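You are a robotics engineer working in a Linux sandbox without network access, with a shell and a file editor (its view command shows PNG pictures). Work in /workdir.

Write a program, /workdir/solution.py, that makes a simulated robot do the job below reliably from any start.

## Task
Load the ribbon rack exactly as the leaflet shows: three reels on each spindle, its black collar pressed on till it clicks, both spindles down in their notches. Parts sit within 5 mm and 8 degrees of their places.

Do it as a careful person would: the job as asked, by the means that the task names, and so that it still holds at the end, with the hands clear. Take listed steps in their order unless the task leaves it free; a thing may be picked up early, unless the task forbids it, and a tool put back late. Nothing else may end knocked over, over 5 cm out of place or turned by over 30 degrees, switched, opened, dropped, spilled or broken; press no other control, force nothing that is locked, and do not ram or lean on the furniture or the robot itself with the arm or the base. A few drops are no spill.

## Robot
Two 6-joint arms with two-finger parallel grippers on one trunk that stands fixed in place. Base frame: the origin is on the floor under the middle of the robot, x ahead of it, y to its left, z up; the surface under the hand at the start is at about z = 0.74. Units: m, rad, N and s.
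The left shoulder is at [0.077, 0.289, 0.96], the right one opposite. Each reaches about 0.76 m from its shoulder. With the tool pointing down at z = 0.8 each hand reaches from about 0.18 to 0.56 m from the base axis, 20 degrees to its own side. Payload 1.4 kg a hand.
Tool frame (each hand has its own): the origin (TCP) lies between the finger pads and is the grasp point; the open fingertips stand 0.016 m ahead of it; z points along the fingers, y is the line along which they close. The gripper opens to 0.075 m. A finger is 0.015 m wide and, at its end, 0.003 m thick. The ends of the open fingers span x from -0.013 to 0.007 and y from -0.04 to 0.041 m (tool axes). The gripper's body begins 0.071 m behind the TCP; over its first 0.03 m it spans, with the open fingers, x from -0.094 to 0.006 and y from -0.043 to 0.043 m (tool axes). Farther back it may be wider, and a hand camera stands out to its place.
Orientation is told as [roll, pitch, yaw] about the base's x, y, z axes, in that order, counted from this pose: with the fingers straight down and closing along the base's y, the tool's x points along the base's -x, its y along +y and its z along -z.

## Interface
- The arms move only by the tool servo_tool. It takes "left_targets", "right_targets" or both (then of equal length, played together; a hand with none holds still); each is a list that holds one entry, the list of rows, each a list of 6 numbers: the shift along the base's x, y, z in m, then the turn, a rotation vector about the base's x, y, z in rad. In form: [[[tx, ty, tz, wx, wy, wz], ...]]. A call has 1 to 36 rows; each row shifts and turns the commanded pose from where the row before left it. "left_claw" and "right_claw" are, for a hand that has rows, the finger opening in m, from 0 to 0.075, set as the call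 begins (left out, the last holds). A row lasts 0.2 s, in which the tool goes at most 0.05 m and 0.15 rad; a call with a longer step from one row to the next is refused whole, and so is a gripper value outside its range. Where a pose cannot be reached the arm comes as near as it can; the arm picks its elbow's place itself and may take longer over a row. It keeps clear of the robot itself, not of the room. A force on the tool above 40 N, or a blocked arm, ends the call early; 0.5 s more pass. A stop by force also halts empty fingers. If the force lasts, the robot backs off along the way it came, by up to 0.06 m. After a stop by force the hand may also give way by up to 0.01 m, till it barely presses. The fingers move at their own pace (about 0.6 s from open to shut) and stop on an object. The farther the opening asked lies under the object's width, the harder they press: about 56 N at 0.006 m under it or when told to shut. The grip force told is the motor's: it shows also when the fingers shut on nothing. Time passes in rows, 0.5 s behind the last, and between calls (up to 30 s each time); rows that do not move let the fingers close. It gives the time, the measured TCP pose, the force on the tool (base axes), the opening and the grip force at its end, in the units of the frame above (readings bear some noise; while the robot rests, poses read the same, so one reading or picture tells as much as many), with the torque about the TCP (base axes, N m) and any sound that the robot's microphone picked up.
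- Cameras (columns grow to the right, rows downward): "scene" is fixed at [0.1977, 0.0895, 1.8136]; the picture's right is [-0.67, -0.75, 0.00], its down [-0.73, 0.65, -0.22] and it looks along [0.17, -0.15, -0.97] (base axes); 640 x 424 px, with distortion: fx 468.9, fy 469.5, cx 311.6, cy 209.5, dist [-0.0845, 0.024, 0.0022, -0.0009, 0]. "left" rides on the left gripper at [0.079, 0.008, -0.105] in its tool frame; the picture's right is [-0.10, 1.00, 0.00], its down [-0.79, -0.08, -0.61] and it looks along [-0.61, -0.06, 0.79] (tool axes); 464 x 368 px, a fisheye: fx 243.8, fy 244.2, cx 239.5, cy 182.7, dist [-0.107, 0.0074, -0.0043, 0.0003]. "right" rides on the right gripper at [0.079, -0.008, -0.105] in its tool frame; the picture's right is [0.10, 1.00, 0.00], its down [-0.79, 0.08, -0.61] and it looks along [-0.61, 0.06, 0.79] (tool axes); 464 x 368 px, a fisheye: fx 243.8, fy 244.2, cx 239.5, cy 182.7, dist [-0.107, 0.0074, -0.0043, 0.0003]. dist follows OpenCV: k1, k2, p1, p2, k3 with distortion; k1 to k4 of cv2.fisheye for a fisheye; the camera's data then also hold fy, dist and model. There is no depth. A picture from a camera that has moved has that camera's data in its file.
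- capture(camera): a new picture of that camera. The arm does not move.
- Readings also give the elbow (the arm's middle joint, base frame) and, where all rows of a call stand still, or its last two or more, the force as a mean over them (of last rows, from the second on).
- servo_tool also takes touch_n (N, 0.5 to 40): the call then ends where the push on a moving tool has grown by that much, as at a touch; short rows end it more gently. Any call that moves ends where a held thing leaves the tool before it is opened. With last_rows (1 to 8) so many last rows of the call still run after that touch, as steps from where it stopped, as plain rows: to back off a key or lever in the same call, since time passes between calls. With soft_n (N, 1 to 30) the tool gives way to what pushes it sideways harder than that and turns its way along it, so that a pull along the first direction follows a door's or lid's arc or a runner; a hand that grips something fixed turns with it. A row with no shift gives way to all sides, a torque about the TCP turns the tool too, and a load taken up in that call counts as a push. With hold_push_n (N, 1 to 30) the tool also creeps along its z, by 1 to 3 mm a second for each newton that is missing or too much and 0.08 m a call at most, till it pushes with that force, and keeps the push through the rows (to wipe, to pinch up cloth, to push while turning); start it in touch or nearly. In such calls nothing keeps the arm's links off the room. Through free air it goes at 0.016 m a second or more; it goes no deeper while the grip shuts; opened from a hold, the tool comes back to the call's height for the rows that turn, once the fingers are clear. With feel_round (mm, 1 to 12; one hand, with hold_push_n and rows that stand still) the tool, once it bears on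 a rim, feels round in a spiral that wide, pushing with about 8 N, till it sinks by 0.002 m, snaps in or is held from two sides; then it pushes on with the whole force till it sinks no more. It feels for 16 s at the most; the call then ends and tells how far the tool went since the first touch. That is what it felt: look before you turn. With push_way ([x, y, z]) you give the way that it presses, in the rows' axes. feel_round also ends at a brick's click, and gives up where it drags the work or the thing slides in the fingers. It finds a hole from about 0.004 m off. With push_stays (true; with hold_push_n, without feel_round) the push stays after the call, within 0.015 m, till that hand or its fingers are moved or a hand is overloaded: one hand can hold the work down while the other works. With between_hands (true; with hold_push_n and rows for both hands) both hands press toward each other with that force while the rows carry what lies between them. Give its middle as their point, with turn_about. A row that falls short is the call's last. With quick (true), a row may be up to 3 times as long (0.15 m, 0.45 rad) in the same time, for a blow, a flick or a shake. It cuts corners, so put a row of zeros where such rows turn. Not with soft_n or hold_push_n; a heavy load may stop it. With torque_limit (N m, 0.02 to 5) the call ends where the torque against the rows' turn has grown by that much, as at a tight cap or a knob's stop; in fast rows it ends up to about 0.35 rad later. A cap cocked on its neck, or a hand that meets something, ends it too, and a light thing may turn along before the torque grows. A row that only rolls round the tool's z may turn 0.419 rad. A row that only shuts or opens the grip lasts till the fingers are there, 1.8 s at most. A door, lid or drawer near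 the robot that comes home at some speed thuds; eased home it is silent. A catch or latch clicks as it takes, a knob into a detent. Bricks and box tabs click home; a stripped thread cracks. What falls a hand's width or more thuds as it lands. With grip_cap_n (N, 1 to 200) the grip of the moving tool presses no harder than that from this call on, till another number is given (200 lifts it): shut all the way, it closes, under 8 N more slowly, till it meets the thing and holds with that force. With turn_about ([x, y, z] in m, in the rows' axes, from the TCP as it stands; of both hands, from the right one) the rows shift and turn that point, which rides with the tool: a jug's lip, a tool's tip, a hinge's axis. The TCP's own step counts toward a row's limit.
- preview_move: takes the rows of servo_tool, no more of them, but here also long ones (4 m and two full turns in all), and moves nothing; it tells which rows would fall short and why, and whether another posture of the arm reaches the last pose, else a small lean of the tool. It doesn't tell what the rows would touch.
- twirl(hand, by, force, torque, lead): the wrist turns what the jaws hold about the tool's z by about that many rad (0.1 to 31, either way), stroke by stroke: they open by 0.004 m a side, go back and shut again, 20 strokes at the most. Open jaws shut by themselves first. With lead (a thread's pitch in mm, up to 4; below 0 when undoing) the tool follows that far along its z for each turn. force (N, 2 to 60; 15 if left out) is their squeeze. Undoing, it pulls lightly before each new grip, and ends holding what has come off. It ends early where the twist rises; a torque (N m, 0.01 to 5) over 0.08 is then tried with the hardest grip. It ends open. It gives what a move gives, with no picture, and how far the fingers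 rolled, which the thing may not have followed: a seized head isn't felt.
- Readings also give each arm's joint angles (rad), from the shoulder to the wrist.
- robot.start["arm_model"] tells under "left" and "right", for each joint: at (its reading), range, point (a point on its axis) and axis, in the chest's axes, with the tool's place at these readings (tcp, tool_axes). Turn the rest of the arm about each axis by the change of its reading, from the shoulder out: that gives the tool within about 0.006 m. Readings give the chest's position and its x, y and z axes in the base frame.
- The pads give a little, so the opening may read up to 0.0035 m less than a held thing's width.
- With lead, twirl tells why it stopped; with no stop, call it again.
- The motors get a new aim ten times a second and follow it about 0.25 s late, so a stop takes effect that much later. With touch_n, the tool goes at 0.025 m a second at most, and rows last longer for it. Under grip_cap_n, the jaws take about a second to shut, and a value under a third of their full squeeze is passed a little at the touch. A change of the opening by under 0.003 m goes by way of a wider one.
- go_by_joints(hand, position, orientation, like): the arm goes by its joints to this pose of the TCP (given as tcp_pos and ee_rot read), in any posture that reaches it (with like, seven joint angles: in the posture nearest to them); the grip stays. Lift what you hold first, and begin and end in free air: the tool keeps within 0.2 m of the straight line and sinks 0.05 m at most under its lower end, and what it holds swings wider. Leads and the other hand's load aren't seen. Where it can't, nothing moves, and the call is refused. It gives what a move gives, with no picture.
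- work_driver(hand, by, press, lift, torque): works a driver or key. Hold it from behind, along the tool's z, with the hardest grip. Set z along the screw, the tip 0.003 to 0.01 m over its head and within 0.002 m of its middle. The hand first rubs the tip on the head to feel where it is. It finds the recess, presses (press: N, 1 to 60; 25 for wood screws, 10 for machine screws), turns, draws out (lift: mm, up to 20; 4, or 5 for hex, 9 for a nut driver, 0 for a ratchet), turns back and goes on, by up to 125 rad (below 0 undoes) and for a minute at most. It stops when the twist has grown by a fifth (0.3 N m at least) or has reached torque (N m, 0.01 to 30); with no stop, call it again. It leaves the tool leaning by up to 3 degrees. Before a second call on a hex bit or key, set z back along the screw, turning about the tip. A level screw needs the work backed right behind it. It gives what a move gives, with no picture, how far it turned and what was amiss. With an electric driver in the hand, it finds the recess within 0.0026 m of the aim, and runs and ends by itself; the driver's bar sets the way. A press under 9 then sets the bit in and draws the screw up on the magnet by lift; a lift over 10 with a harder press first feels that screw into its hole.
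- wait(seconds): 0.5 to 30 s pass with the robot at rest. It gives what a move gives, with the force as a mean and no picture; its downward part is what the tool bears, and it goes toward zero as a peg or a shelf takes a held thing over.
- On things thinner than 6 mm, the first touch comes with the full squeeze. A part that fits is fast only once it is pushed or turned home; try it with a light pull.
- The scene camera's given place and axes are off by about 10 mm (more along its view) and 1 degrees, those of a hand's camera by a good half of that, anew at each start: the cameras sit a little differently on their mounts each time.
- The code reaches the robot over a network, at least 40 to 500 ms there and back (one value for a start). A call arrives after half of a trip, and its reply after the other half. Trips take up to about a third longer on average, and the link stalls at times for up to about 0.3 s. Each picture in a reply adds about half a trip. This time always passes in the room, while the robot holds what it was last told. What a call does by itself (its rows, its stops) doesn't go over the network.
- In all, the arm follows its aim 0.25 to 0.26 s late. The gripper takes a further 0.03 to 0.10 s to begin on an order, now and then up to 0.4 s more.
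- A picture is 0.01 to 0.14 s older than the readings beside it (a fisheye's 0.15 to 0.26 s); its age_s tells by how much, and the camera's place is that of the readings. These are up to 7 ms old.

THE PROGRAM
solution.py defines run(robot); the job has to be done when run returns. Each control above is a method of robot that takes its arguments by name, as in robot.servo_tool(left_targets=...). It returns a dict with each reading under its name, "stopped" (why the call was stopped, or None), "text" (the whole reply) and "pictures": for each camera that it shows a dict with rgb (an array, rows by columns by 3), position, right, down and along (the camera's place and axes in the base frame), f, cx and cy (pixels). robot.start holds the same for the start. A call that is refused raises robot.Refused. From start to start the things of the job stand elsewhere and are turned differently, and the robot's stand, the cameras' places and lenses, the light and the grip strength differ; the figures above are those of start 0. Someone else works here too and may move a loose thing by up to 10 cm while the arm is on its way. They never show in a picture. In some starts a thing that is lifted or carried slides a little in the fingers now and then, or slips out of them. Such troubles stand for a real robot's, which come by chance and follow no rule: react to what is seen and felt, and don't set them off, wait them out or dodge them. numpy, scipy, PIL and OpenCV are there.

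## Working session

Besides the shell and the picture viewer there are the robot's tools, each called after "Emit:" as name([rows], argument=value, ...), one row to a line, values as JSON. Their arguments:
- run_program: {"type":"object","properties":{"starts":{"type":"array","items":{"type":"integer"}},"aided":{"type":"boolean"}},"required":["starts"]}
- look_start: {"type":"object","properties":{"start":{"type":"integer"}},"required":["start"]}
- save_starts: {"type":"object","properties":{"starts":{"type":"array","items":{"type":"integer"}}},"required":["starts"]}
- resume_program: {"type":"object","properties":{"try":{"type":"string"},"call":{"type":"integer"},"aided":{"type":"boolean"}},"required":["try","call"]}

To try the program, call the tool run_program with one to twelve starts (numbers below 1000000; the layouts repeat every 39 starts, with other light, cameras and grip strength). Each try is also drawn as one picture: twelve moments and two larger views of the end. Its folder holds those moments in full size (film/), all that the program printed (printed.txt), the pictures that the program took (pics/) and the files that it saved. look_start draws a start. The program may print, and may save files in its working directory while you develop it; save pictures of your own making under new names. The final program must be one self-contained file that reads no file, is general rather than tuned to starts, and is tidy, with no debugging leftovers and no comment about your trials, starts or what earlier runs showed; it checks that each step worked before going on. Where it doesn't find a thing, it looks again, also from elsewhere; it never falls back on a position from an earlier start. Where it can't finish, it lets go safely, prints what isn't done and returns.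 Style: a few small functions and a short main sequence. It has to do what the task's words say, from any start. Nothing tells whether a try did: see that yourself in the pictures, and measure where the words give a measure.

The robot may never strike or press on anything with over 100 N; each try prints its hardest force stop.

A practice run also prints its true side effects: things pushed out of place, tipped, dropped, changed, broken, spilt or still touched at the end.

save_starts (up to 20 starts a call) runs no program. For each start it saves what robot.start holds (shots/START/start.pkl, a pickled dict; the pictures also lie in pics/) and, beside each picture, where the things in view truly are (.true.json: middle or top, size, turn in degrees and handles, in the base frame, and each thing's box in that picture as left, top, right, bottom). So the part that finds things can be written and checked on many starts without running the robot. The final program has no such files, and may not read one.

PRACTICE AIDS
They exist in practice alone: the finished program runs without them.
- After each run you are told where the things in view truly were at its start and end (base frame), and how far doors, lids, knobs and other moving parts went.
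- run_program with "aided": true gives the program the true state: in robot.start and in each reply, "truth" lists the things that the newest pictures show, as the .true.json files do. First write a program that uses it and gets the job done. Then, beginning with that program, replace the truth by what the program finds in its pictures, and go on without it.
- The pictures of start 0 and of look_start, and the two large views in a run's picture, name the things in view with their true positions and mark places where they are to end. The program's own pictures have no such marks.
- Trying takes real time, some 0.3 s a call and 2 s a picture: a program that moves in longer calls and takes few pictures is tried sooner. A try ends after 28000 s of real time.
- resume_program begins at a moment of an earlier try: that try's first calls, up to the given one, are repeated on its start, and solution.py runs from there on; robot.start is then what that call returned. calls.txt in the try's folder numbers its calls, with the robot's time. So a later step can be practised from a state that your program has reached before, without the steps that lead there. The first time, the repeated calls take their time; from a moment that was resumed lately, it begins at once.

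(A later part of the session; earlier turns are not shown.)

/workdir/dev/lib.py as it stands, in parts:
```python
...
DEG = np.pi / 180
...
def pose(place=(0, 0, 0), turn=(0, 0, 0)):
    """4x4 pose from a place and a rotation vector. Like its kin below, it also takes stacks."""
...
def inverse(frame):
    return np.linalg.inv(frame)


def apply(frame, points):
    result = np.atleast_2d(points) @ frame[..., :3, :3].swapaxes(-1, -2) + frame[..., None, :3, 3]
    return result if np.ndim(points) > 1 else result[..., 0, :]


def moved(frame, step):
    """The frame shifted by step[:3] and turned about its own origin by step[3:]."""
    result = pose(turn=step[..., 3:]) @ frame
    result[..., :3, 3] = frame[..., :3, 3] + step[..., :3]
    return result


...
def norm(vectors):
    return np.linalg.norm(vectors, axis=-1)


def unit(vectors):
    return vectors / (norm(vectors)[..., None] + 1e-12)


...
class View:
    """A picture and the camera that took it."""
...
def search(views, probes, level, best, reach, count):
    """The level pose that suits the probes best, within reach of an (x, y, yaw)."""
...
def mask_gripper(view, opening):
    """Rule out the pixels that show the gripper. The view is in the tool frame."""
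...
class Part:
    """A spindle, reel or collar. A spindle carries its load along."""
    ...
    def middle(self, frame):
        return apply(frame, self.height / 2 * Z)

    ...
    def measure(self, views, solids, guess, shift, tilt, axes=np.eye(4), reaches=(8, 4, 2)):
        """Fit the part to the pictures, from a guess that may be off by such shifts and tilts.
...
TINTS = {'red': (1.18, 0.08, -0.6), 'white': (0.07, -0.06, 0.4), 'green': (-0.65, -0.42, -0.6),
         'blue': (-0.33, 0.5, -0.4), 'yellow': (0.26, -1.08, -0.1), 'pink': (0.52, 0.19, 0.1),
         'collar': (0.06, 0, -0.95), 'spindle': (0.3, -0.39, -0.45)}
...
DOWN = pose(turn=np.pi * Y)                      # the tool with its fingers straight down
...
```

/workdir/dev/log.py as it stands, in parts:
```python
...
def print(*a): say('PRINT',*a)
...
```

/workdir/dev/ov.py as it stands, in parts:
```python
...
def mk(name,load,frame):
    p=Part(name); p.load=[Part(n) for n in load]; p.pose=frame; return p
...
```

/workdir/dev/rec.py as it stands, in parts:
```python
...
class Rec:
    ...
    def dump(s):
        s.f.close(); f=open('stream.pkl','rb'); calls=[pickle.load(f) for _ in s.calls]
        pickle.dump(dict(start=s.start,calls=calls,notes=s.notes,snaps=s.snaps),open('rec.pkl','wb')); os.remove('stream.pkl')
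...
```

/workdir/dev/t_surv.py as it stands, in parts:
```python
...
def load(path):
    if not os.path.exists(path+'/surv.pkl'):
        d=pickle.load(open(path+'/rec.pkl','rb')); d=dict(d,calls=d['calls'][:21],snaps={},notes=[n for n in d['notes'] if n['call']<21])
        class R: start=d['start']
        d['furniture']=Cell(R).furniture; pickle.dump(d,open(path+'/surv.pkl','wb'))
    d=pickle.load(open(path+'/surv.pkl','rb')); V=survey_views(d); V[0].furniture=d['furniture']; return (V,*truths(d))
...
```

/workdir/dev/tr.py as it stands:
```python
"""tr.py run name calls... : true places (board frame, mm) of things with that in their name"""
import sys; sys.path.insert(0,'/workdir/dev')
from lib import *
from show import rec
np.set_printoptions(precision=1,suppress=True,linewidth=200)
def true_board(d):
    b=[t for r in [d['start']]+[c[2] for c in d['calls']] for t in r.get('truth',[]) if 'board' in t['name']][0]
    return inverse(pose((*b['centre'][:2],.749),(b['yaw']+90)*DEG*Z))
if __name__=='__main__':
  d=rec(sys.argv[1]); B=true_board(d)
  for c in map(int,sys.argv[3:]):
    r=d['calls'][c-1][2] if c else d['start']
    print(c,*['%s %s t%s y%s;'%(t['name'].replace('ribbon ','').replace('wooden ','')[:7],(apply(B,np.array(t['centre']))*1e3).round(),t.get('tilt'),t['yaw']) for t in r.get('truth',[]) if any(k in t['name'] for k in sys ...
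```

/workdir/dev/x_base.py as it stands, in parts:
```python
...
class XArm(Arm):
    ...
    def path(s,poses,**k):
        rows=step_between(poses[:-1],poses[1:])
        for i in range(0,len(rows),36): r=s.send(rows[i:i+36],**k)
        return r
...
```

```bash
cd /workdir; cat dev/plot.py; cat > dev/pk.py <<'E'
"""true offsets at pecks: pk.py glob rim"""
import sys,glob,re,pickle; sys.path.insert(0,'/workdir/dev')
from tr import *
num=lambda s:np.array(re.findall(r'-?\d+\.?\d*',s),float)
def pecks(g):
  out=[]
  for p in sorted(x for gg in g.split(',') for x in glob.glob('/workdir/runs/'+gg)):
    if __import__('os').path.exists(p+'/pk.pkl'): out+=pickle.load(open(p+'/pk.pkl','rb')); continue
    d=pickle.load(open(p+'/rec.pkl','rb')); B=true_board(d); L=open(p+'/log.txt').read().splitlines(); o=[]; k=0
    for i,l in enumerate(L):
        if ' PUT ' in l: put=int(l.split()[0]); k=0
        if 'rim at' in l: tgt=num(l.split('rim at')[1])
        if ' fit spindle' in l: host=num(l.split('at')[1].split('moved')[0])
        m=re.search(r'^ *(\d+).*RIM (\w+) (\w+) (\d+) (\w+)',l)
        if m and m[2]!='spindle':
            c=int(m[1]); est=[num(x.split('] lag')[0].split('[')[-1]) for x in L[i-8:i] if ' lag ' in x][-2:]
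            rec=dict(st=int(p.split('start')[-1]),put=put,k=k,call=c,name=m[2],arm=m[3],rim=int(m[4]),ok=m[5]=='True',tgt=tgt,est=est); k+=not rec['ok']
            prev=max(j for j in range(c-1) if d['calls'][j][0]=='servo_tool')
            for tag,r in (('a',d['calls'][prev][2]),('b',d['calls'][c-1][2])):
                T=[(t['name'],apply(B,np.array(t['centre']))*1e3,t['tilt']) for t in r['truth']]
                near=lambda nm:min([t for t in T if nm in t[0]] or [(0,np.full(3,np.nan),0)],key=lambda t:norm(t[1][:2]-tgt[:2]))
                rec[tag]=dict(part=near(m[2])[1:],sp=near('spindle')[1:])
            rec['tool']=B@pose(r[m[3]+'_tcp_pos'],Rotation.from_euler('xyz',r[m[3]+'_ee_rot']).as_rotvec())@DOWN; rec['F']=r[m[3]+'_ft_force']
            o.append(rec)
    pickle.dump(o,open(p+'/pk.pkl','wb')); out+=o
  return out
if __name__=='__main__':
  P=pecks(sys.argv[1])
  for a in sys.argv[2:]:
    st,put=map(int,a.split('@')); print(a)
    for r in P:
        if r['st']==st and r['put']==put: print('  ',r['call'],r['rim'],'OK' if r['ok'] else '--','tgt',r['tgt'][:2],'est',r['est'][0][:2],r['est'][1][:2],'| true',r['a']['part'][0].round(),r['a']['part'][1],r['b']['part'][0].round(),r['b']['part'][1],'sp',r['a']['sp'][0][:2].round(),r['a']['sp'][1],r['b']['sp'][0][:2].round(),r['b']['sp'][1])
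E
python3 dev/pk.py "022*" 72@115 74@74 78@416 81@163 82@115
```

```text
import cv2,numpy as np
COL=dict(g=(0,160,0),r=(230,0,0),b=(0,0,255),k=(0,0,0),m=(200,0,200),c=(0,170,170),y=(200,160,0))
def scatter(pts,xr,yr,title='',w=420,h=360):
    im=np.full((h,w,3),255,np.uint8); f=lambda x,y:(int(35+(x-xr[0])/(xr[1]-xr[0])*(w-45)),int(h-20-(y-yr[0])/(yr[1]-yr[0])*(h-35)))
    for x in np.linspace(*xr,7): cv2.line(im,f(x,yr[0]),f(x,yr[1]),(220,220,220)); cv2.putText(im,'%.3g'%x,(f(x,0)[0]-12,h-5),0,.35,(0,0,0))
    for y in np.linspace(*yr,7): cv2.line(im,f(xr[0],y),f(xr[1],y),(220,220,220)); cv2.putText(im,'%.3g'%y,(0,f(0,y)[1]+3),0,.35,(0,0,0))
    for x,y,c in pts: cv2.circle(im,f(x,y),2,COL[c],-1)
    cv2.putText(im,title,(40,11),0,.4,(0,0,0)); return im
72@115
   122 128 OK tgt [   1. -135.] est [   0.3 -135.2] [   1.9 -135.2] | true [   1. -135.  140.] 1 [   3. -135.  132.] 1 sp [   1. -135.] 0 [   1. -135.] 1
   124 99 -- tgt [   1. -135.] est [   1.5 -135.3] [   1.6 -135.5] | true [   3. -136.  113.] 1 [   3. -135.  110.] 1 sp [   1. -135.] 1 [   1. -135.] 0
   131 99 -- tgt [   0.9 -134.8] est [   0.7 -135.6] [   1.7 -135. ] | true [   2. -136.  111.] 1 [   2. -135.  110.] 1 sp [   1. -135.] 0 [   1. -135.] 0
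   137 99 -- tgt [   1.2 -135.1] est [   1.2 -134.9] [   1.4 -134.5] | true [   2. -135.  112.] 1 [   2. -134.  110.] 1 sp [   1. -135.] 0 [   1. -135.] 0
   143 99 -- tgt [   1.7 -134.1] est [   1.7 -134.5] [   2.4 -133.9] | true [   3. -134.  113.] 1 [   3. -134.  110.] 1 sp [   1. -135.] 0 [   1. -135.] 1
   149 99 -- tgt [   0.5 -134.7] est [   0.8 -134.3] [   1.1 -134.2] | true [   2. -134.  114.] 1 [   2. -134.  110.] 1 sp [   1. -135.] 0 [   1. -135.] 0
   155 99 -- tgt [   1.7 -134.6] est [   1.3 -134.5] [   1.6 -134.4] | true [   2. -134.  113.] 1 [   2. -134.  110.] 1 sp [   1. -135.] 0 [   1. -135.] 0
   161 99 -- tgt [   1.  -133.6] est [   1.6 -134.1] [   1.3 -134.2] | true [   3. -134.  111.] 1 [   2. -134.  110.] 1 sp [   1. -135.] 0 [   1. -135.] 0
   168 99 -- tgt [   0.5 -135.3] est [   0.4 -135.2] [   1.1 -135. ] | true [   2. -134.  111.] 1 [   2. -134.  110.] 1 sp [   1. -135.] 0 [   1. -135.] 0
   174 99 -- tgt [   2.  -134.3] est [   1.3 -134.7] [   1.7 -134.6] | true [   3. -134.  111.] 1 [   3. -134.  110.] 1 sp [   1. -135.] 1 [   1. -135.] 1
   180 99 -- tgt [   0.2 -134. ] est [   1.2 -134.3] [   1.7 -133.8] | true [   3. -134.  112.] 1 [   3. -134.  110.] 1 sp [   1. -135.] 0 [   1. -135.] 0
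   186 99 -- tgt [   1.8 -135.3] est [   1.5 -134.3] [   1.6 -135.2] | true [   3. -134.  112.] 1 [   2. -134.  110.] 1 sp [   1. -135.] 0 [   1. -135.] 0
   192 99 -- tgt [   2.2 -133.2] est [   2.3 -134.1] [   2.5 -133.9] | true [   4. -134.  112.] 1 [   4. -134.  110.] 1 sp [   1. -135.] 1 [   1. -135.] 1
   198 99 OK tgt [   0.4 -135.1] est [   1.1 -134.5] [   0.1 -134.8] | true [   2. -134.  113.] 1 [   1. -134.   99.] 1 sp [   1. -135.] 0 [   1. -135.] 0
74@74
   79 128 OK tgt [   0.7 -134.6] est [   0.8 -134.3] [   1.2 -135. ] | true [   2. -134.  145.] 2 [   2. -135.  128.] 2 sp [   0. -134.] 0 [   0. -135.] 0
   81 99 -- tgt [   0.7 -134.6] est [   0.8 -134.8] [   1.1 -134.7] | true [   2. -135.  113.] 2 [   2. -135.  110.] 2 sp [   0. -134.] 0 [   1. -134.] 0
   88 99 -- tgt [   0.5 -134.3] est [  -0.2 -134.4] [   1. -134.] | true [   1. -135.  111.] 1 [   2. -134.  110.] 2 sp [   0. -134.] 0 [   1. -134.] 0
   94 99 -- tgt [   0.9 -134.9] est [   0.5 -134.7] [   1.  -134.6] | true [   2. -134.  113.] 2 [   2. -134.  110.] 2 sp [   0. -134.] 0 [   1. -134.] 0
   100 99 -- tgt [   1.2 -134. ] est [   0.6 -134.4] [   1.4 -134.2] | true [   2. -134.  112.] 1 [   2. -134.  110.] 2 sp [   0. -134.] 0 [   1. -134.] 0
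   106 99 -- tgt [   0.2 -134.6] est [  -0.4 -135.2] [   1.4 -134.5] | true [   1. -135.  112.] 1 [   2. -134.  110.] 2 sp [   0. -135.] 0 [   1. -134.] 0
   113 99 -- tgt [   1.6 -135. ] est [   1.1 -134.8] [   1.3 -134.7] | true [   2. -134.  111.] 1 [   3. -134.  110.] 2 sp [   1. -135.] 0 [   1. -134.] 0
   119 99 -- tgt [   0.8 -133.8] est [   0.6 -134.6] [   1.7 -134.3] | true [   2. -135.  113.] 2 [   3. -134.  110.] 2 sp [   1. -135.] 0 [   1. -135.] 0
   125 99 -- tgt [   0.5 -135.4] est [   0.4 -134.8] [   1.2 -134.5] | true [   2. -135.  113.] 2 [   2. -134.  110.] 2 sp [   1. -135.] 0 [   1. -135.] 0
   135 99 -- tgt [   1.8 -134.2] est [   2.6 -133.6] [   3.  -133.5] | true [   4. -134.  111.] 1 [   4. -134.  110.] 1 sp [   2. -134.] 1 [   2. -134.] 2
   141 99 -- tgt [   0.3 -134. ] est [  -0.1 -134.3] [   1.7 -133.5] | true [   2. -134.  113.] 1 [   3. -134.  110.] 2 sp [   1. -135.] 0 [   1. -134.] 1
   149 99 -- tgt [   1.4 -135.5] est [   1.4 -135.2] [   1.7 -135.5] | true [   2. -134.  112.] 2 [   3. -135.  110.] 2 sp [   1. -135.] 0 [   1. -135.] 0
   157 99 -- tgt [   1.3 -133.6] est [   0.4 -133.6] [   1.3 -133.9] | true [   2. -134.  111.] 1 [   2. -134.  110.] 1 sp [   1. -135.] 0 [   1. -135.] 0
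   164 99 OK tgt [   0.2 -135.2] est [   0.9 -134.6] [   0.  -135.3] | true [   2. -134.  113.] 1 [   1. -134.  100.] 2 sp [   1. -135.] 0 [   1. -135.] 0
78@416
   422 128 OK tgt [   1.  -135.5] est [   1.  -135.7] [   0.8 -135.7] | true [   2. -134.  141.] 0 [   2. -134.  129.] 0 sp [   1. -135.] 0 [   1. -135.] 0
   424 99 -- tgt [   1.  -135.5] est [   1.3 -135.5] [   1.8 -135.4] | true [   2. -134.  113.] 0 [   3. -134.  110.] 0 sp [   1. -135.] 0 [   1. -135.] 0
   430 99 -- tgt [   0.7 -135.8] est [   1.4 -135.6] [   1.4 -135.6] | true [   2. -135.  112.] 1 [   3. -135.  110.] 0 sp [   1. -135.] 0 [   1. -135.] 0
   436 99 -- tgt [   1.2 -136.2] est [   1.1 -136.2] [   1.4 -136.4] | true [   3. -135.  111.] 1 [   3. -135.  110.] 0 sp [   1. -135.] 0 [   1. -135.] 0
   442 99 -- tgt [   1.7 -135.5] est [   1.5 -136.2] [   1.5 -136.2] | true [   4. -135.  111.] 0 [   4. -135.  110.] 1 sp [   1. -135.] 1 [   1. -135.] 1
   448 99 -- tgt [   0.9 -136.1] est [   1.6 -136.2] [   1.7 -136.2] | true [   4. -135.  113.] 1 [   3. -135.  110.] 0 sp [   1. -135.] 1 [   1. -135.] 0
   454 99 -- tgt [   2.  -136.4] est [   1.8 -136.1] [   1.6 -136.2] | true [   4. -135.  110.] 1 [   4. -135.  110.] 1 sp [   1. -135.] 1 [   1. -135.] 0
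   461 99 -- tgt [   1.  -135.2] est [   1.3 -136. ] [   1.6 -135.8] | true [   3. -135.  110.] 1 [   3. -135.  110.] 1 sp [   1. -135.] 0 [   1. -135.] 0
   469 99 -- tgt [   0.9 -136.6] est [   1.1 -135.6] [   1.2 -135.9] | true [   3. -135.  110.] 0 [   3. -135.  110.] 0 sp [   1. -135.] 0 [   1. -135.] 0
   475 99 -- tgt [   2.1 -135.5] est [   2.1 -135.8] [   1.7 -135.8] | true [   4. -135.  110.] 1 [   4. -135.  110.] 1 sp [   2. -135.] 1 [   1. -135.] 1
   481 99 -- tgt [   0.5 -135.4] est [   0.9 -136.1] [   1.9 -135.8] | true [   3. -135.  113.] 1 [   3. -135.  110.] 1 sp [   1. -135.] 0 [   1. -135.] 0
   487 99 -- tgt [   1.8 -136.8] est [   1.3 -136. ] [   1.2 -136. ] | true [   3. -135.  111.] 1 [   3. -135.  110.] 1 sp [   1. -135.] 0 [   1. -135.] 0
   494 99 -- tgt [   1.6 -134.6] est [   1.9 -135.1] [   1.7 -135.1] | true [   4. -134.  110.] 1 [   4. -134.  110.] 1 sp [   2. -135.] 1 [   1. -135.] 1
   502 99 OK tgt [   0.1 -136.1] est [  -0.7 -135.8] [   1.2 -135.4] | true [   1. -134.  109.] 1 [   3. -134.   99.] 1 sp [   1. -135.] 0 [   2. -135.] 1
81@163
   168 128 OK tgt [   0.6 -135.5] est [   0.3 -135.6] [  -0.  -135.7] | true [   2. -134.  142.] 1 [   1. -134.  129.] 1 sp [   1. -135.] 0 [   1. -135.] 0
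   170 99 -- tgt [   0.6 -135.5] est [   0.2 -135.6] [   6.7 -132.3] | true [   2. -134.  111.] 1 [   8. -131.  111.] 1 sp [   1. -135.] 0 [   5. -133.] 5
   176 99 -- tgt [   0.3 -135.6] est [   0.6 -136.4] [   7.1 -132.8] | true [   5. -133.  110.] 1 [  11. -130.  111.] 1 sp [   2. -134.] 2 [   6. -132.] 7
   186 99 -- tgt [   1.7 -136. ] est [   3.7 -134.6] [   6.4 -132.8] | true [  10. -132.  111.] 1 [  12. -130.  111.] 2 sp [   5. -134.] 5 [   7. -132.] 8
   192 99 -- tgt [   1.5 -135.6] est [   1.6 -136.5] [   5.6 -133.3] | true [   8. -134.  112.] 1 [  12. -131.  111.] 2 sp [   4. -135.] 4 [   7. -132.] 7
   202 99 -- tgt [   1.  -134.9] est [   3.4 -133.5] [   6.  -131.4] | true [  10. -130.  112.] 3 [  12. -129.  111.] 2 sp [   5. -132.] 6 [   7. -132.] 8
   212 99 -- tgt [   1.3 -134.9] est [   4.2 -133.4] [   5.7 -133. ] | true [  10. -130.  111.] 2 [  11. -130.  111.] 2 sp [   5. -133.] 6 [   6. -132.] 7
   222 99 -- tgt [   0.4 -134. ] est [   2.3 -131.9] [   5.7 -130.1] | true [   7. -129.  111.] 1 [  11. -127.  111.] 2 sp [   4. -132.] 5 [   6. -131.] 7
   229 99 -- tgt [   0.3 -135.6] est [  -0.3 -136.3] [   6.6 -132.8] | true [   5. -134.  110.] 1 [  11. -130.  111.] 1 sp [   2. -135.] 2 [   6. -132.] 7
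   235 99 -- tgt [   2.7 -135. ] est [   3.1 -135.2] [   7.9 -132.8] | true [   9. -133.  111.] 1 [  13. -130.  111.] 1 sp [   4. -134.] 4 [   7. -132.] 8
   243 99 -- tgt [   0.1 -134.6] est [  -0.1 -134.6] [   6.2 -131.2] | true [   5. -132.  111.] 1 [  12. -128.  111.] 1 sp [   3. -133.] 3 [   6. -131.] 7
   250 99 -- tgt [   1.4 -136.2] est [   1.7 -135.8] [   7.1 -132.9] | true [   7. -133.  111.] 1 [  12. -130.  111.] 1 sp [   3. -134.] 3 [   7. -132.] 7
   259 99 -- tgt [   1.8 -134.7] est [   3.8 -134. ] [   6.4 -130.7] | true [  10. -132.  111.] 1 [  12. -129.  111.] 2 sp [   5. -133.] 5 [   7. -131.] 8
   265 99 -- tgt [  -0.3 -135.6] est [  -0.9 -135.6] [   5.9 -132.5] | true [   5. -133.  111.] 1 [  11. -130.  111.] 1 sp [   2. -134.] 2 [   6. -132.] 7
   275 99 -- tgt [   2.7 -135.3] est [   4.5 -134.7] [   7.1 -131.5] | true [   9. -132.  111.] 1 [  12. -129.  111.] 2 sp [   5. -133.] 5 [   7. -132.] 7
   281 99 -- tgt [   0.3 -133.8] est [  -0.  -134.2] [   5.7 -131.1] | true [   6. -132.  111.] 1 [  12. -129.  111.] 1 sp [   3. -134.] 3 [   6. -132.] 7
82@115
   121 128 -- tgt [   0.3 -135.7] est [   0.3 -135.4] [  10.3 -130. ] | true [   6. -132.  140.] 1 [  15. -127.  141.] 4 sp [   0. -135.] 0 [   5. -132.] 6
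   131 128 -- tgt [   0.1 -134.5] est [   1.2 -134. ] [   9.9 -127.1] | true [   8. -129.  140.] 2 [  17. -122.  142.] 5 sp [   0. -134.] 0 [   4. -131.] 6
   138 128 -- tgt [   0.5 -135. ] est [  -0.2 -134.8] [   9.7 -129.4] | true [   6. -130.  140.] 1 [  16. -125.  141.] 3 sp [   0. -135.] 0 [   5. -132.] 6
   144 128 -- tgt [   0.7 -134.2] est [   1.  -135.1] [  10.9 -129.1] | true [   7. -131.  140.] 1 [  17. -125.  141.] 3 sp [   0. -135.] 0 [   5. -132.] 6
   150 128 -- tgt [  -0.4 -134.7] est [  -0.3 -134.6] [   8.  -128.4] | true [   6. -130.  140.] 1 [  14. -124.  141.] 3 sp [   1. -134.] 1 [   5. -131.] 6
   160 128 -- tgt [   0.9 -135.3] est [   3.6 -134.4] [  11.5 -129.7] | true [   9. -129.  141.] 2 [  17. -124.  142.] 4 sp [   2. -134.] 2 [   6. -132.] 7
   167 128 -- tgt [   0.3 -134.2] est [   0.9 -134.2] [   9.7 -128.6] | true [   7. -130.  140.] 1 [  16. -124.  141.] 3 sp [   1. -134.] 1 [   5. -132.] 6
   174 128 -- tgt [   0.  -135.6] est [   0.7 -135. ] [  10.1 -129.3] | true [   7. -130.  140.] 1 [  16. -125.  141.] 3 sp [   1. -135.] 1 [   5. -132.] 6
   180 128 -- tgt [   1.3 -134.3] est [   2.  -134.3] [  11.7 -128.3] | true [   8. -130.  141.] 1 [  18. -124.  142.] 3 sp [   0. -135.] 0 [   5. -132.] 6
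   186 128 -- tgt [  -0.7 -134.2] est [  -1.2 -134.7] [   9.  -128.2] | true [   5. -130.  141.] 1 [  15. -124.  141.] 3 sp [   1. -134.] 0 [   5. -132.] 6
   196 128 -- tgt [  -0.1 -136.5] est [   2.5 -135.1] [  11.1 -130.9] | true [   8. -130.  141.] 2 [  17. -126.  142.] 5 sp [   1. -135.] 1 [   6. -133.] 6
   202 128 -- tgt [   0.4 -134. ] est [   0.8 -134.4] [  10.  -128.4] | true [   7. -130.  140.] 1 [  16. -124.  141.] 3 sp [   1. -135.] 0 [   5. -132.] 6
   212 128 -- tgt [  -1.2 -136.1] est [   0.3 -135.4] [   9.7 -130.9] | true [   6. -130.  140.] 2 [  16. -126.  142.] 4 sp [   1. -135.] 1 [   5. -133.] 5
   218 128 -- tgt [   1.8 -135.5] est [   1.5 -135.6] [  12.1 -129.6] | true [   8. -131.  141.] 1 [  18. -125.  141.] 3 sp [   1. -135.] 0 [   5. -132.] 6
   224 128 -- tgt [  -0.9 -133.8] est [  -0.7 -133.5] [   8.8 -127.4] | true [   5. -129.  141.] 1 [  15. -123.  141.] 3 sp [   0. -135.] 0 [   5. -132.] 6
```

```bash
cd /workdir; cat > /tmp/a.py <<'E'
import sys; sys.path.insert(0,'/workdir/dev')
from pk import *
P=pecks(sys.argv[1]); import collections
G=collections.defaultdict(list)
for r in P:
    T=r['tool']; out=unit(np.cross(T[:3,1],Z)*[1,1,0]); out*=np.sign(-T[:3,0]@out); side=np.cross(Z,out); r['lean']=np.arctan2(T[:3,2]@out,-T[2,2])/DEG
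    r['err']=np.array([out,side])@(np.r_[r['a']['part'][0][:2]-r['est'][0][:2],0]); r['drift']=np.array([out,side])@np.r_[(r['est'][1]-r['est'][0])[:2],0]
    r['herr']=np.array([out,side])@np.r_[r['a']['sp'][0][:2]-r['tgt'][:2],0]
    G[(r['st'],r['put'])].append(r)
rows=[]
for k,R in G.items():
    r=R[0]; rows.append((r['name']=='collar',round(r['lean']),k,r['name'],r['arm'][0],np.mean([x['err'] for x in R[:2]],0),r['herr'],r['drift'],sum(not x['ok'] for x in R)))
for col in (False,True):
  for lo,hi in ((-20,-5),(-5,5),(5,15),(15,30)):
    for arm in 'lr':
      S=[x for x in rows if x[0]==col and lo<=x[1]<hi and x[4]==arm]
      if S: print('collar' if col else 'reel',lo,hi,arm,len(S),'err',np.median([x[5] for x in S],0),np.std([x[5] for x in S],0),'host err',np.median([x[6] for x in S],0),'drift',np.median([x[7] for x in S],0),'pecks',sorted(x[8] for x in S))
for st in sorted({k[0] for k in G}): print(st,*['%s%s%d:%.1f,%.1f(%d)'%(x[3][0],x[4],x[1],*x[5],x[8]) for x in rows if x[2][0]==st])
E
python3 /tmp/a.py "022*"; awk '$1>=108 && $1<=122' runs/022_start82/log.txt | cut -c1-175
```

```text
reel -20 -5 l 1 err [-3.  -2.3] [0. 0.] host err [-0.5 -0.7] drift [-2.6  0.6] pecks [1]
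reel -20 -5 r 6 err [-0.2 -0.2] [0.2 0.2] host err [-0.3 -0.1] drift [-0.  -0.1] pecks [0, 0, 0, 0, 0, 1]
reel -5 5 r 6 err [ 0.5 -0.2] [0.5 0.2] host err [-0.2  0.3] drift [0.4 0.4] pecks [0, 0, 0, 1, 1, 1]
reel 5 15 r 38 err [1.2 0. ] [0.4 0.5] host err [0.1 0.3] drift [-0.  0.] pecks [0, 0, 0, 0, 0, 0, 0, 0, 0, 0, 0, 0, 0, 0, 1, 1, 1, 1, 1, 1, 1, 1, 1, 1, 1, 2, 4, 4, 5, 7, 7, 7, 7, 7, 9, 12, 12, 12]
reel 15 30 l 12 err [1.  0.4] [0.3 0.4] host err [0.3 0.2] drift [-0.1 -0.1] pecks [0, 0, 0, 0, 0, 0, 0, 0, 1, 1, 1, 2]
reel 15 30 r 10 err [ 1.4 -0. ] [1.9 0.5] host err [ 0.1 -0. ] drift [-0.1 -0. ] pecks [0, 0, 0, 0, 0, 1, 1, 4, 15, 15]
collar -20 -5 r 4 err [-1.3 -0.2] [0.2 0.2] host err [-0.1 -0.1] drift [-1.7 -1.3] pecks [0, 0, 2, 6]
collar 5 15 r 11 err [-0.6 -0.4] [0.3 0.6] host err [0.1 0.4] drift [ 0.9 -0. ] pecks [0, 0, 0, 0, 0, 0, 0, 0, 0, 1, 1]
collar 15 30 l 4 err [-0.4  0.6] [0.6 0.5] host err [0.7 0.2] drift [ 3.3 -0. ] pecks [0, 0, 2, 2]
collar 15 30 r 4 err [-0.1 -0.1] [1.3 1.7] host err [0.1 0.7] drift [ 0.3 -0. ] pecks [0, 0, 0, 3]
71 rr-13:-0.3,-0.5(0) wl22:1.1,0.4(1) gl21:0.7,0.3(0) cr6:-0.4,0.1(0) br14:1.0,-0.8(1) yr14:1.1,-0.5(0) pr4:1.7,-0.0(0) cr6:-0.5,-0.9(0)
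72 rr21:1.0,-1.0(1) wr23:0.9,0.6(1) gr11:1.0,-0.5(12) cr-10:-1.6,-0.7(0) br11:0.9,-0.2(1) yr11:1.1,0.2(0) pr11:1.3,-0.1(1) cr23:-0.3,-0.1(0)
73 rr9:1.6,0.0(7) wl18:0.9,0.5(0) gl15:1.0,0.7(1) cr12:-0.6,-0.1(0) br10:1.8,-0.4(1) yl15:1.5,0.5(0) pr9:1.7,-0.0(0) cl17:-0.5,0.2(0)
74 rr10:1.6,0.2(1) wr13:1.2,-0.2(12) gr20:1.7,0.6(0) cr11:-1.0,-0.4(0) br10:1.3,0.2(1) yr19:1.0,-0.5(0) pr10:1.9,0.1(0) cr13:-1.5,-0.6(1)
75 rr11:1.1,-0.4(0) wr11:1.2,-0.4(0) gr10:0.8,0.0(1) cr12:-0.5,-0.5(1) br11:1.9,-0.4(4) yr20:1.8,-0.2(0) pr20:0.9,-0.4(4) cr11:-0.7,-0.6(0)
76 rr9:0.9,-0.8(1) wl22:0.6,-0.2(1) gl20:1.6,0.7(0) cr11:-0.2,-0.9(0) br19:1.9,0.2(0) yl19:1.3,1.1(0) pr9:1.7,0.8(0) cl23:-1.5,0.1(2)
77 rr8:0.6,0.2(2) wr9:0.6,0.2(0) gr7:1.2,0.3(0) cr-11:-1.1,-0.1(0) br8:0.8,-0.4(1) yr-1:0.7,-0.4(1) pr7:1.8,0.6(0) cr9:-0.7,0.6(0)
78 rr8:0.8,0.6(7) wr10:0.9,0.1(4) gr8:0.8,0.5(0) cr-10:-1.0,-0.3(2) br8:1.4,0.0(0) yr7:1.1,0.8(7) pr7:1.2,1.4(12) cr9:-0.6,0.7(0)
79 rr-10:-0.4,0.2(0) wr-7:0.2,-0.3(0) gr11:0.6,0.4(7) cr23:0.2,-0.1(0) br11:1.2,0.0(9) yr20:1.1,-0.5(0) pr12:1.4,-0.2(0) cr22:0.4,-0.1(0)
80 rr10:1.6,-0.4(1) wl17:1.1,-0.0(0) gl15:0.8,0.3(0) cr12:-0.8,0.5(0) br10:1.6,-0.0(5) yl15:1.1,0.0(0)
81 rr-3:1.0,0.2(0) wr-11:0.2,-0.4(0) gr17:2.3,0.6(15) gr-14:-0.1,-0.1(0) cr-11:-1.5,-0.1(6) br-2:0.3,-0.2(1) yr-11:-0.3,-0.1(1) pr-2:0.4,-0.2(1) cr21:-2.9,3.7(3)
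82 rr10:0.6,-0.5(1) wl23:0.8,0.6(2) gr24:7.5,0.3(15) gr-1:0.4,-0.5(0) cl19:-0.3,1.3(0) br9:2.0,-0.0(7) yl-7:-3.0,-2.3(1) pr9:1.5,0.2(0) cl23:0.0,0.9(2)
 108   224s      glide r [-130.5  113.    47.7] lag [ 1.7 -0.8 -3.7] F [ 1.6 -0.3  0.6] 
 109   224s   look r  450/604 [-0.3 -0.1 -0.   0.1  0.1  0.2]
 109   224s     loc green 0 0.93 [92.7 92.7 91.3] at [-126.   122.4    0.7] moved [-0.1 -0.1  0.1] axis [-0.3 -0.3 57.3]
 110   227s      nudge r [  2.6   3.7 -28.3] [-130.8  115.4   18.5] lag [ 4.1  0.2 -3. ] F [ -4.2 -11.8   1.4] 
 111   228s      nudge r [2.6 1.2 0.9] [-128.6  118.5   18.8] lag [ 2.9 -0.9 -2.5] F [ -5.9 -11.1   1.7] 
 112   230s      nudge r [ 0.4 -1.9  0.7] [-128.3  119.    19.2] lag [ 3.  -3.2 -2.3] F [-0.3 -1.2  0.4] 
 113   231s      nudge r [ 0.1 -2.4  0.2] [-128.5  117.4   18.2] lag [ 3.3 -4.  -1. ] F [ 4.5 10.4 -1.6] 
 114   233s      grip r [-128.4  116.6   17.8] lag [ 3.2 -3.2 -0.6] F [0.7 1.3 0.2] 
 115   234s      glide r [-127.8  121.    34.8] lag [2.3 0.9 6. ] F [ 0.7  1.  -1.6] 
 115   234s   held, opening 52.5 force 44
 115   234s PUT green [   0.  -135.    74.9]
 116   239s      travel r [  -3.6 -133.5  150.5] lag [ 3.1 -1.2  3. ] F [5.5 5.6 0.3] 
 117   239s   look r  791/1024 [-0.3  0.5 -0.6  0.   0.1 -0.3]
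 117   239s     hold green True 0.75 best 0.75 [ 3.9 -0.9 -4.1  0.8  1.  -0.3] foot [  -7.9 -136.6  152.4]
 117   239s     fit spindle 2 0.79 at [  -1.2 -136.2    1.5] moved [-0.8 -1.2  1.2] axis [ 0.8  0.2 57.3] turned 0.7
 118   242s      glide r [  -2.  -135.9  144.4] lag [ 2.   0.5 -2. ] F [-1.9  0.3 -0.1] 
 119   243s      nudge r [  1.6   0.1 -11.9] [   0.6 -134.7  133.4] lag [ 1.  -0.5 -2.9] F [0.8 0.4 1.2] 
 119   243s   rim at [   0.3 -135.7  128.5]
 120   244s      nudge r [-0.2 -0.7 -1.9] [   0.3 -135.4  131.5] lag [ 1.1 -0.5 -2.9] F [-0.5  0.3 -0.3] 
 121   246s      nudge r [  0.   -0.2 -13. ] [  10.3 -130.   131.4] lag [ -8.5  -5.5 -16.1] F [2.5 2.6 9.6] 
 121   246s   RIM green right 128 False calls 2
 122   248s      nudge r [ 0.   0.  32.1] [  -0.9 -136.4  144.2] lag [ 2.9 -1.   3.6] F [-0.9 -1.1 -3.5] 
```

```bash
cd /workdir; python3 dev/ov.py 22/82 3 75 117 124 -124; cp view/m.png /tmp/m1.png; grep -n "hold green" runs/022_start81/log.txt | head -5; python3 dev/ov.py 22/81 3 75 165 173 -173;  python3 -c "
import cv2,numpy as np
cv2.imwrite('/workdir/view/m.png',np.vstack([cv2.imread('/tmp/m1.png'),cv2.imread('/workdir/view/m.png')]))"
```

```text
229: 148   308s     hold green True 0.87 best 0.87 [-0.1  0.2 -0.2  0.3  0.1  0.1] foot [101.2 117.6  36.6]
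254: 165   352s     hold green True 0.70 best 0.70 [ 1.8  0.1 -1.1 -0.8 -0.3  0.3] foot [  -4.  -136.6  154.4]
268: 173   362s     hold green True 0.69 best 0.72 [ 2.3  0.2 -2.8 -0.4  1.2  0.1] foot [  -3.  -136.7  116.9]
278: 179   371s     hold green True 0.72 best 0.72 [ 0.8  0.  -1.  -0.2  0.5  0.1] foot [  -2.  -136.7  116.6]
292: 189   382s     hold green True 0.71 best 0.71 [ 0.3 -0.  -0.4 -0.   0.6 -0. ] foot [  -5.2 -141.1  116.6]
```

View /workdir/view/m.png

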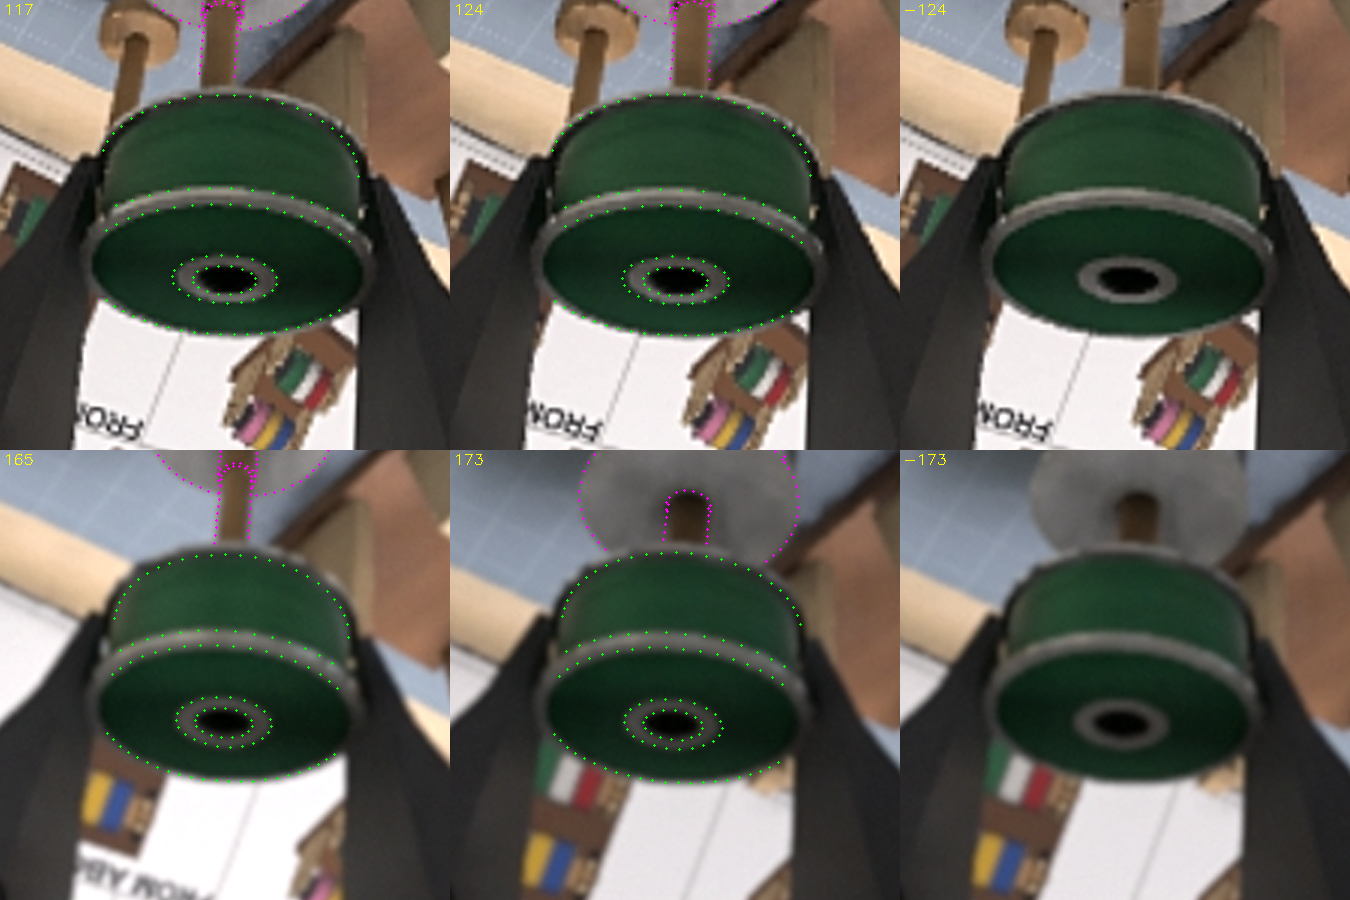

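```bash
cd /workdir; cat > dev/holdset.py <<'E'
"""holdset.py glob : caches the in-hand looks of runs"""
import sys,glob,re,pickle,os; sys.path.insert(0,'/workdir/dev')
from tr import *
for p in sorted(x for gg in sys.argv[1].split(',') for x in glob.glob('/workdir/runs/'+gg)):
    if os.path.exists(p+'/hold.pkl'): continue
    d=pickle.load(open(p+'/rec.pkl','rb')); B=true_board(d); L=open(p+'/log.txt').read().splitlines(); o=[]; notes={n['call']:n for n in d['notes']}; k=0
    for l in L:
        if ' PUT ' in l: k=0; put=int(l.split()[0])
        if ' hold ' in l and 'foot' in l:
            c=int(l.split()[0]); n=notes[c]; r=d['calls'][c-1][2]; st=[x[2] for x in d['calls'][:c] if x[0]!='capture'][-1]; k+=1
            if k>3 or not n['parts']: continue
            name,load,frame=n['parts'][0]; T=[(t['name'],apply(B,np.array(t['centre'])),t['tilt']) for t in r['truth']]
            P=Part(name); near=lambda nm,x:min([t for t in T if nm in t[0]] or [(0,np.full(3,np.nan),0)],key=lambda t:norm(t[1]-x))[1:]
            host=n['parts'][1] if len(n['parts'])>1 else None
            step=np.array(re.findall(r'-?\d+\.?\d*',l.split('[')[1]),float)
            o.append(dict(st=int(p.split('start')[-1]),call=c,k=k,put=put,cam=n['cam'],pic=r['pictures'][n['cam']],pose=n['pose'],mount=n['mount'],opening=st[n['cam']+'_opening'],name=name,load=load,frame=frame,true=near(name,P.middle(frame)),host=host,htrue=host and near('spindle',host[2][:3,3]),step=step))
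    pickle.dump(o,open(p+'/hold.pkl','wb'))
E
python3 dev/holdset.py "022*"; cat > dev/t_hold.py <<'E'
import sys,glob,pickle; sys.path.insert(0,'/workdir/dev')
import lib
from ov import *
np.set_printoptions(precision=1,suppress=True,linewidth=200)
def load(g='022*'):
    S=[r for gg in g.split(',') for p in sorted(glob.glob('/workdir/runs/'+gg+'/hold.pkl')) for r in pickle.load(open(p,'rb'))]
    for r in S:
        r['tool']=T=r['pose']@inverse(r['mount']); out=unit(np.cross(T[:3,1],Z)); out*=np.sign(-T[:3,0]@out); r['axes']=np.array([out,np.cross(Z,out),Z]); r['lean']=np.arctan2(T[:3,2]@out,-T[2,2])/DEG
        r['part']=P=mk(r['name'],r['load'],r['frame'])
        m=pose(P.height/2*Z); r['prior']=T@moved(inverse(T)@r['frame']@m,-r['step']/np.repeat([1e3,1/DEG],3))@inverse(m)
    return [r for r in S if np.isfinite(r['true'][0]).all()]
def view(r,mask=True):
    v=View(r['pic']); v.raw=r['pic']['rgb']; v.pose=r['mount']
    if mask: mask_gripper(v,r['opening'])
    v.pose=r['pose']; return v
def err(r,f): return r['axes']@(r['true'][0]-r['part'].middle(f))*1e3
def table(S,E,worst=0):
    E=np.array(E)
    for kind in('reel','collar','spindle'):
        for lo,hi in ((-99,-5),(-5,5),(5,15),(15,27),(27,199)):
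            i=[k for k,r in enumerate(S) if r['part'].kind==kind and lo<=r['lean']<hi and not r['load']]
            if i: print('  %-7s %3d..%3d n%3d'%(kind,lo,hi,len(i)),'median',np.median(E[i],0),'std',E[i].std(0).round(2).tolist(),'max out %.1f'%abs(E[i,0]).max())
    for nm in TINTS:
        i=[k for k,r in enumerate(S) if r['name']==nm and 3<r['lean']<27 and not r['load']]
        if i: print(nm,'%.2f±%.2f'%(np.median(E[i,0]),E[i,0].std()),end='  ')
    print()
    if worst: print([(S[k]['st'],S[k]['call'],S[k]['name'],round(S[k]['lean']),E[k].round(1).tolist()) for k in np.argsort(-norm(E[:,:2]))[:worst]])
if __name__=='__main__':
    S=[r for r in load() if not r['load']]; print(len(S)); print('as run'); table(S,[err(r,r['frame']) for r in S])
    S=[r for r in S if r['k']==1]; print('prior (from the grip)'); table(S,[err(r,r['prior']) for r in S],8)
    print('unmasked'); table(S,[err(r,r['part'].measure([view(r,r['name']=='spindle')],[],r['prior'],(0.0015, 0.0007, 0.0015), (0.015, 0.03, 0.015), r['tool'])[0]) for r in S],8)
E
python3 dev/t_hold.py
```

```text
229
as run
  reel    -99.. -5 n 15 median [ 0.1 -0.3 -0.9] std [0.42, 0.33, 0.47] max out 0.8
  reel     -5..  5 n  9 median [ 0.8  0.1 -1.4] std [0.24, 0.4, 0.41] max out 1.2
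  reel      5.. 15 n 78 median [ 1.4  0.  -1.5] std [0.47, 0.35, 0.67] max out 2.8
  reel     15.. 27 n 46 median [ 1.2  0.1 -1.1] std [1.9, 0.39, 1.01] max out 7.3
  reel     27..199 n  5 median [ 6.1  0.  -1.7] std [3.72, 0.53, 1.07] max out 11.4
  collar  -99.. -5 n 11 median [-0.6 -0.2  1.8] std [0.33, 0.49, 0.8] max out 1.4
  collar    5.. 15 n 14 median [-0.7 -0.1  1.2] std [0.5, 0.33, 0.53] max out 1.7
  collar   15.. 27 n 16 median [-0.7  0.5  0.7] std [0.96, 1.36, 0.78] max out 3.0
  collar   27..199 n  2 median [-0.8 -0.   0.5] std [0.07, 0.33, 0.16] max out 0.8
  spindle -99.. -5 n  3 median [ 0.7 -0.3  2.6] std [0.24, 0.35, 0.68] max out 0.9
  spindle   5.. 15 n 14 median [-0.3  0.   0.1] std [1.18, 0.39, 0.84] max out 2.7
  spindle  15.. 27 n  5 median [0.7 0.1 0.9] std [0.56, 0.31, 0.7] max out 1.4
  spindle  27..199 n 11 median [0.4 0.1 0.5] std [0.63, 0.34, 0.93] max out 1.7
red 1.15±0.34  white 1.14±0.38  green 1.42±2.33  blue 1.53±0.36  yellow 1.43±0.60  pink 1.80±0.44  collar -0.67±0.78  spindle -0.11±1.21  
prior (from the grip)
  reel    -99.. -5 n 13 median [ 0.4 -0.  -0.8] std [0.69, 0.36, 1.14] max out 1.4
  reel     -5..  5 n  6 median [ 0.8  0.  -0.5] std [0.68, 0.36, 0.82] max out 2.0
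  reel      5.. 15 n 42 median [ 1.  -0.  -0.6] std [0.75, 0.33, 0.6] max out 3.5
  reel     15.. 27 n 31 median [ 0.9  0.2 -0.6] std [1.8, 0.38, 1.34] max out 7.5
  reel     27..199 n  5 median [ 1.4  0.3 -0. ] std [1.12, 0.35, 1.12] max out 2.4
  collar  -99.. -5 n  7 median [-0.9 -0.1  0.8] std [0.87, 0.32, 0.44] max out 2.2
  collar    5.. 15 n 12 median [-0.   0.2  0.9] std [0.66, 0.35, 0.44] max out 1.3
  collar   15.. 27 n 10 median [-0.5  0.3  1.4] std [1.12, 1.13, 0.8] max out 3.3
  collar   27..199 n  2 median [-1.6  0.   1.2] std [0.6, 0.48, 0.3] max out 2.2
  spindle -99.. -5 n  3 median [0.8 0.2 2.9] std [1.0, 0.2, 1.23] max out 3.0
  spindle   5.. 15 n 10 median [-0.4  0.1  0.6] std [0.38, 0.3, 1.77] max out 1.0
  spindle  15.. 27 n  4 median [-0.   0.2  1.1] std [0.69, 0.26, 0.44] max out 1.3
  spindle  27..199 n  9 median [-0.3  0.1  0.7] std [1.06, 0.25, 1.0] max out 2.7
red 0.55±0.47  white 0.95±0.80  green 0.94±2.22  blue 1.01±0.56  yellow 1.07±1.05  pink 1.11±0.78  collar -0.16±0.92  spindle -0.31±0.57  
[(82, 231, 'green', 22, [7.5, 1.0, -6.9]), (81, 288, 'green', 26, [7.2, 0.2, -4.0]), (81, 542, 'collar', 20, [-1.0, 4.0, 3.4]), (71, 251, 'pink', 10, [3.5, -0.1, -1.1]), (76, 276, 'collar', 21, [-3.3, 1.0, 0.7]), (79, 387, 'yellow', 20, [3.4, 0.1, -0.6]), (76, 173, 'spindle', -15, [3.0, 0.2, 5.1]), (74, 311, 'yellow', 9, [2.9, 0.3, -0.6])]
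unmasked
  reel    -99.. -5 n 13 median [ 0.2 -0.3 -0.9] std [0.33, 0.34, 0.34] max out 0.9
  reel     -5..  5 n  6 median [ 0.7  0.1 -1.2] std [0.12, 0.42, 0.46] max out 1.0
  reel      5.. 15 n 42 median [ 1.2 -0.1 -1.3] std [0.43, 0.34, 0.47] max out 1.9
  reel     15.. 27 n 31 median [ 1.4  0.1 -1.1] std [1.18, 0.36, 0.62] max out 6.8
  reel     27..199 n  5 median [ 1.9 -0.  -0.4] std [3.44, 0.36, 1.0] max out 9.0
  collar  -99.. -5 n  7 median [-0.7 -0.3  2. ] std [0.34, 0.44, 0.63] max out 1.5
  collar    5.. 15 n 12 median [-1.2 -0.2  1.8] std [0.53, 0.31, 0.49] max out 2.2
  collar   15.. 27 n 10 median [-1.4  0.3  1.3] std [0.68, 1.16, 0.66] max out 3.2
  collar   27..199 n  2 median [-1.6  0.   0.9] std [0.09, 0.46, 0.07] max out 1.7
  spindle -99.. -5 n  3 median [ 0.7 -0.3  3.2] std [0.28, 0.35, 0.44] max out 0.9
  spindle   5.. 15 n 10 median [-0.2  0.2  0.2] std [0.43, 0.36, 1.07] max out 1.2
  spindle  15.. 27 n  4 median [0.3 0.1 0.6] std [0.52, 0.27, 0.21] max out 1.1
  spindle  27..199 n  9 median [0.4 0.1 0.4] std [0.6, 0.34, 0.53] max out 1.7
red 0.74±0.17  white 1.14±0.38  green 1.24±1.55  blue 1.58±0.32  yellow 1.36±0.54  pink 1.65±0.29  collar -1.25±0.64  spindle -0.10±0.53  
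[(75, 70, 'white', 37, [9.0, -0.7, -2.7]), (82, 231, 'green', 22, [6.8, 0.7, -3.4]), (78, 396, 'pink', 40, [6.6, -0.0, -1.6]), (81, 542, 'collar', 20, [-3.2, 3.8, 3.2]), (81, 288, 'green', 26, [4.3, 0.3, -2.5]), (76, 276, 'collar', 21, [-2.6, 1.1, 1.3]), (79, 387, 'yellow', 20, [2.6, -0.2, -1.8]), (74, 328, 'yellow', 19, [2.4, 0.1, -1.9])]
```

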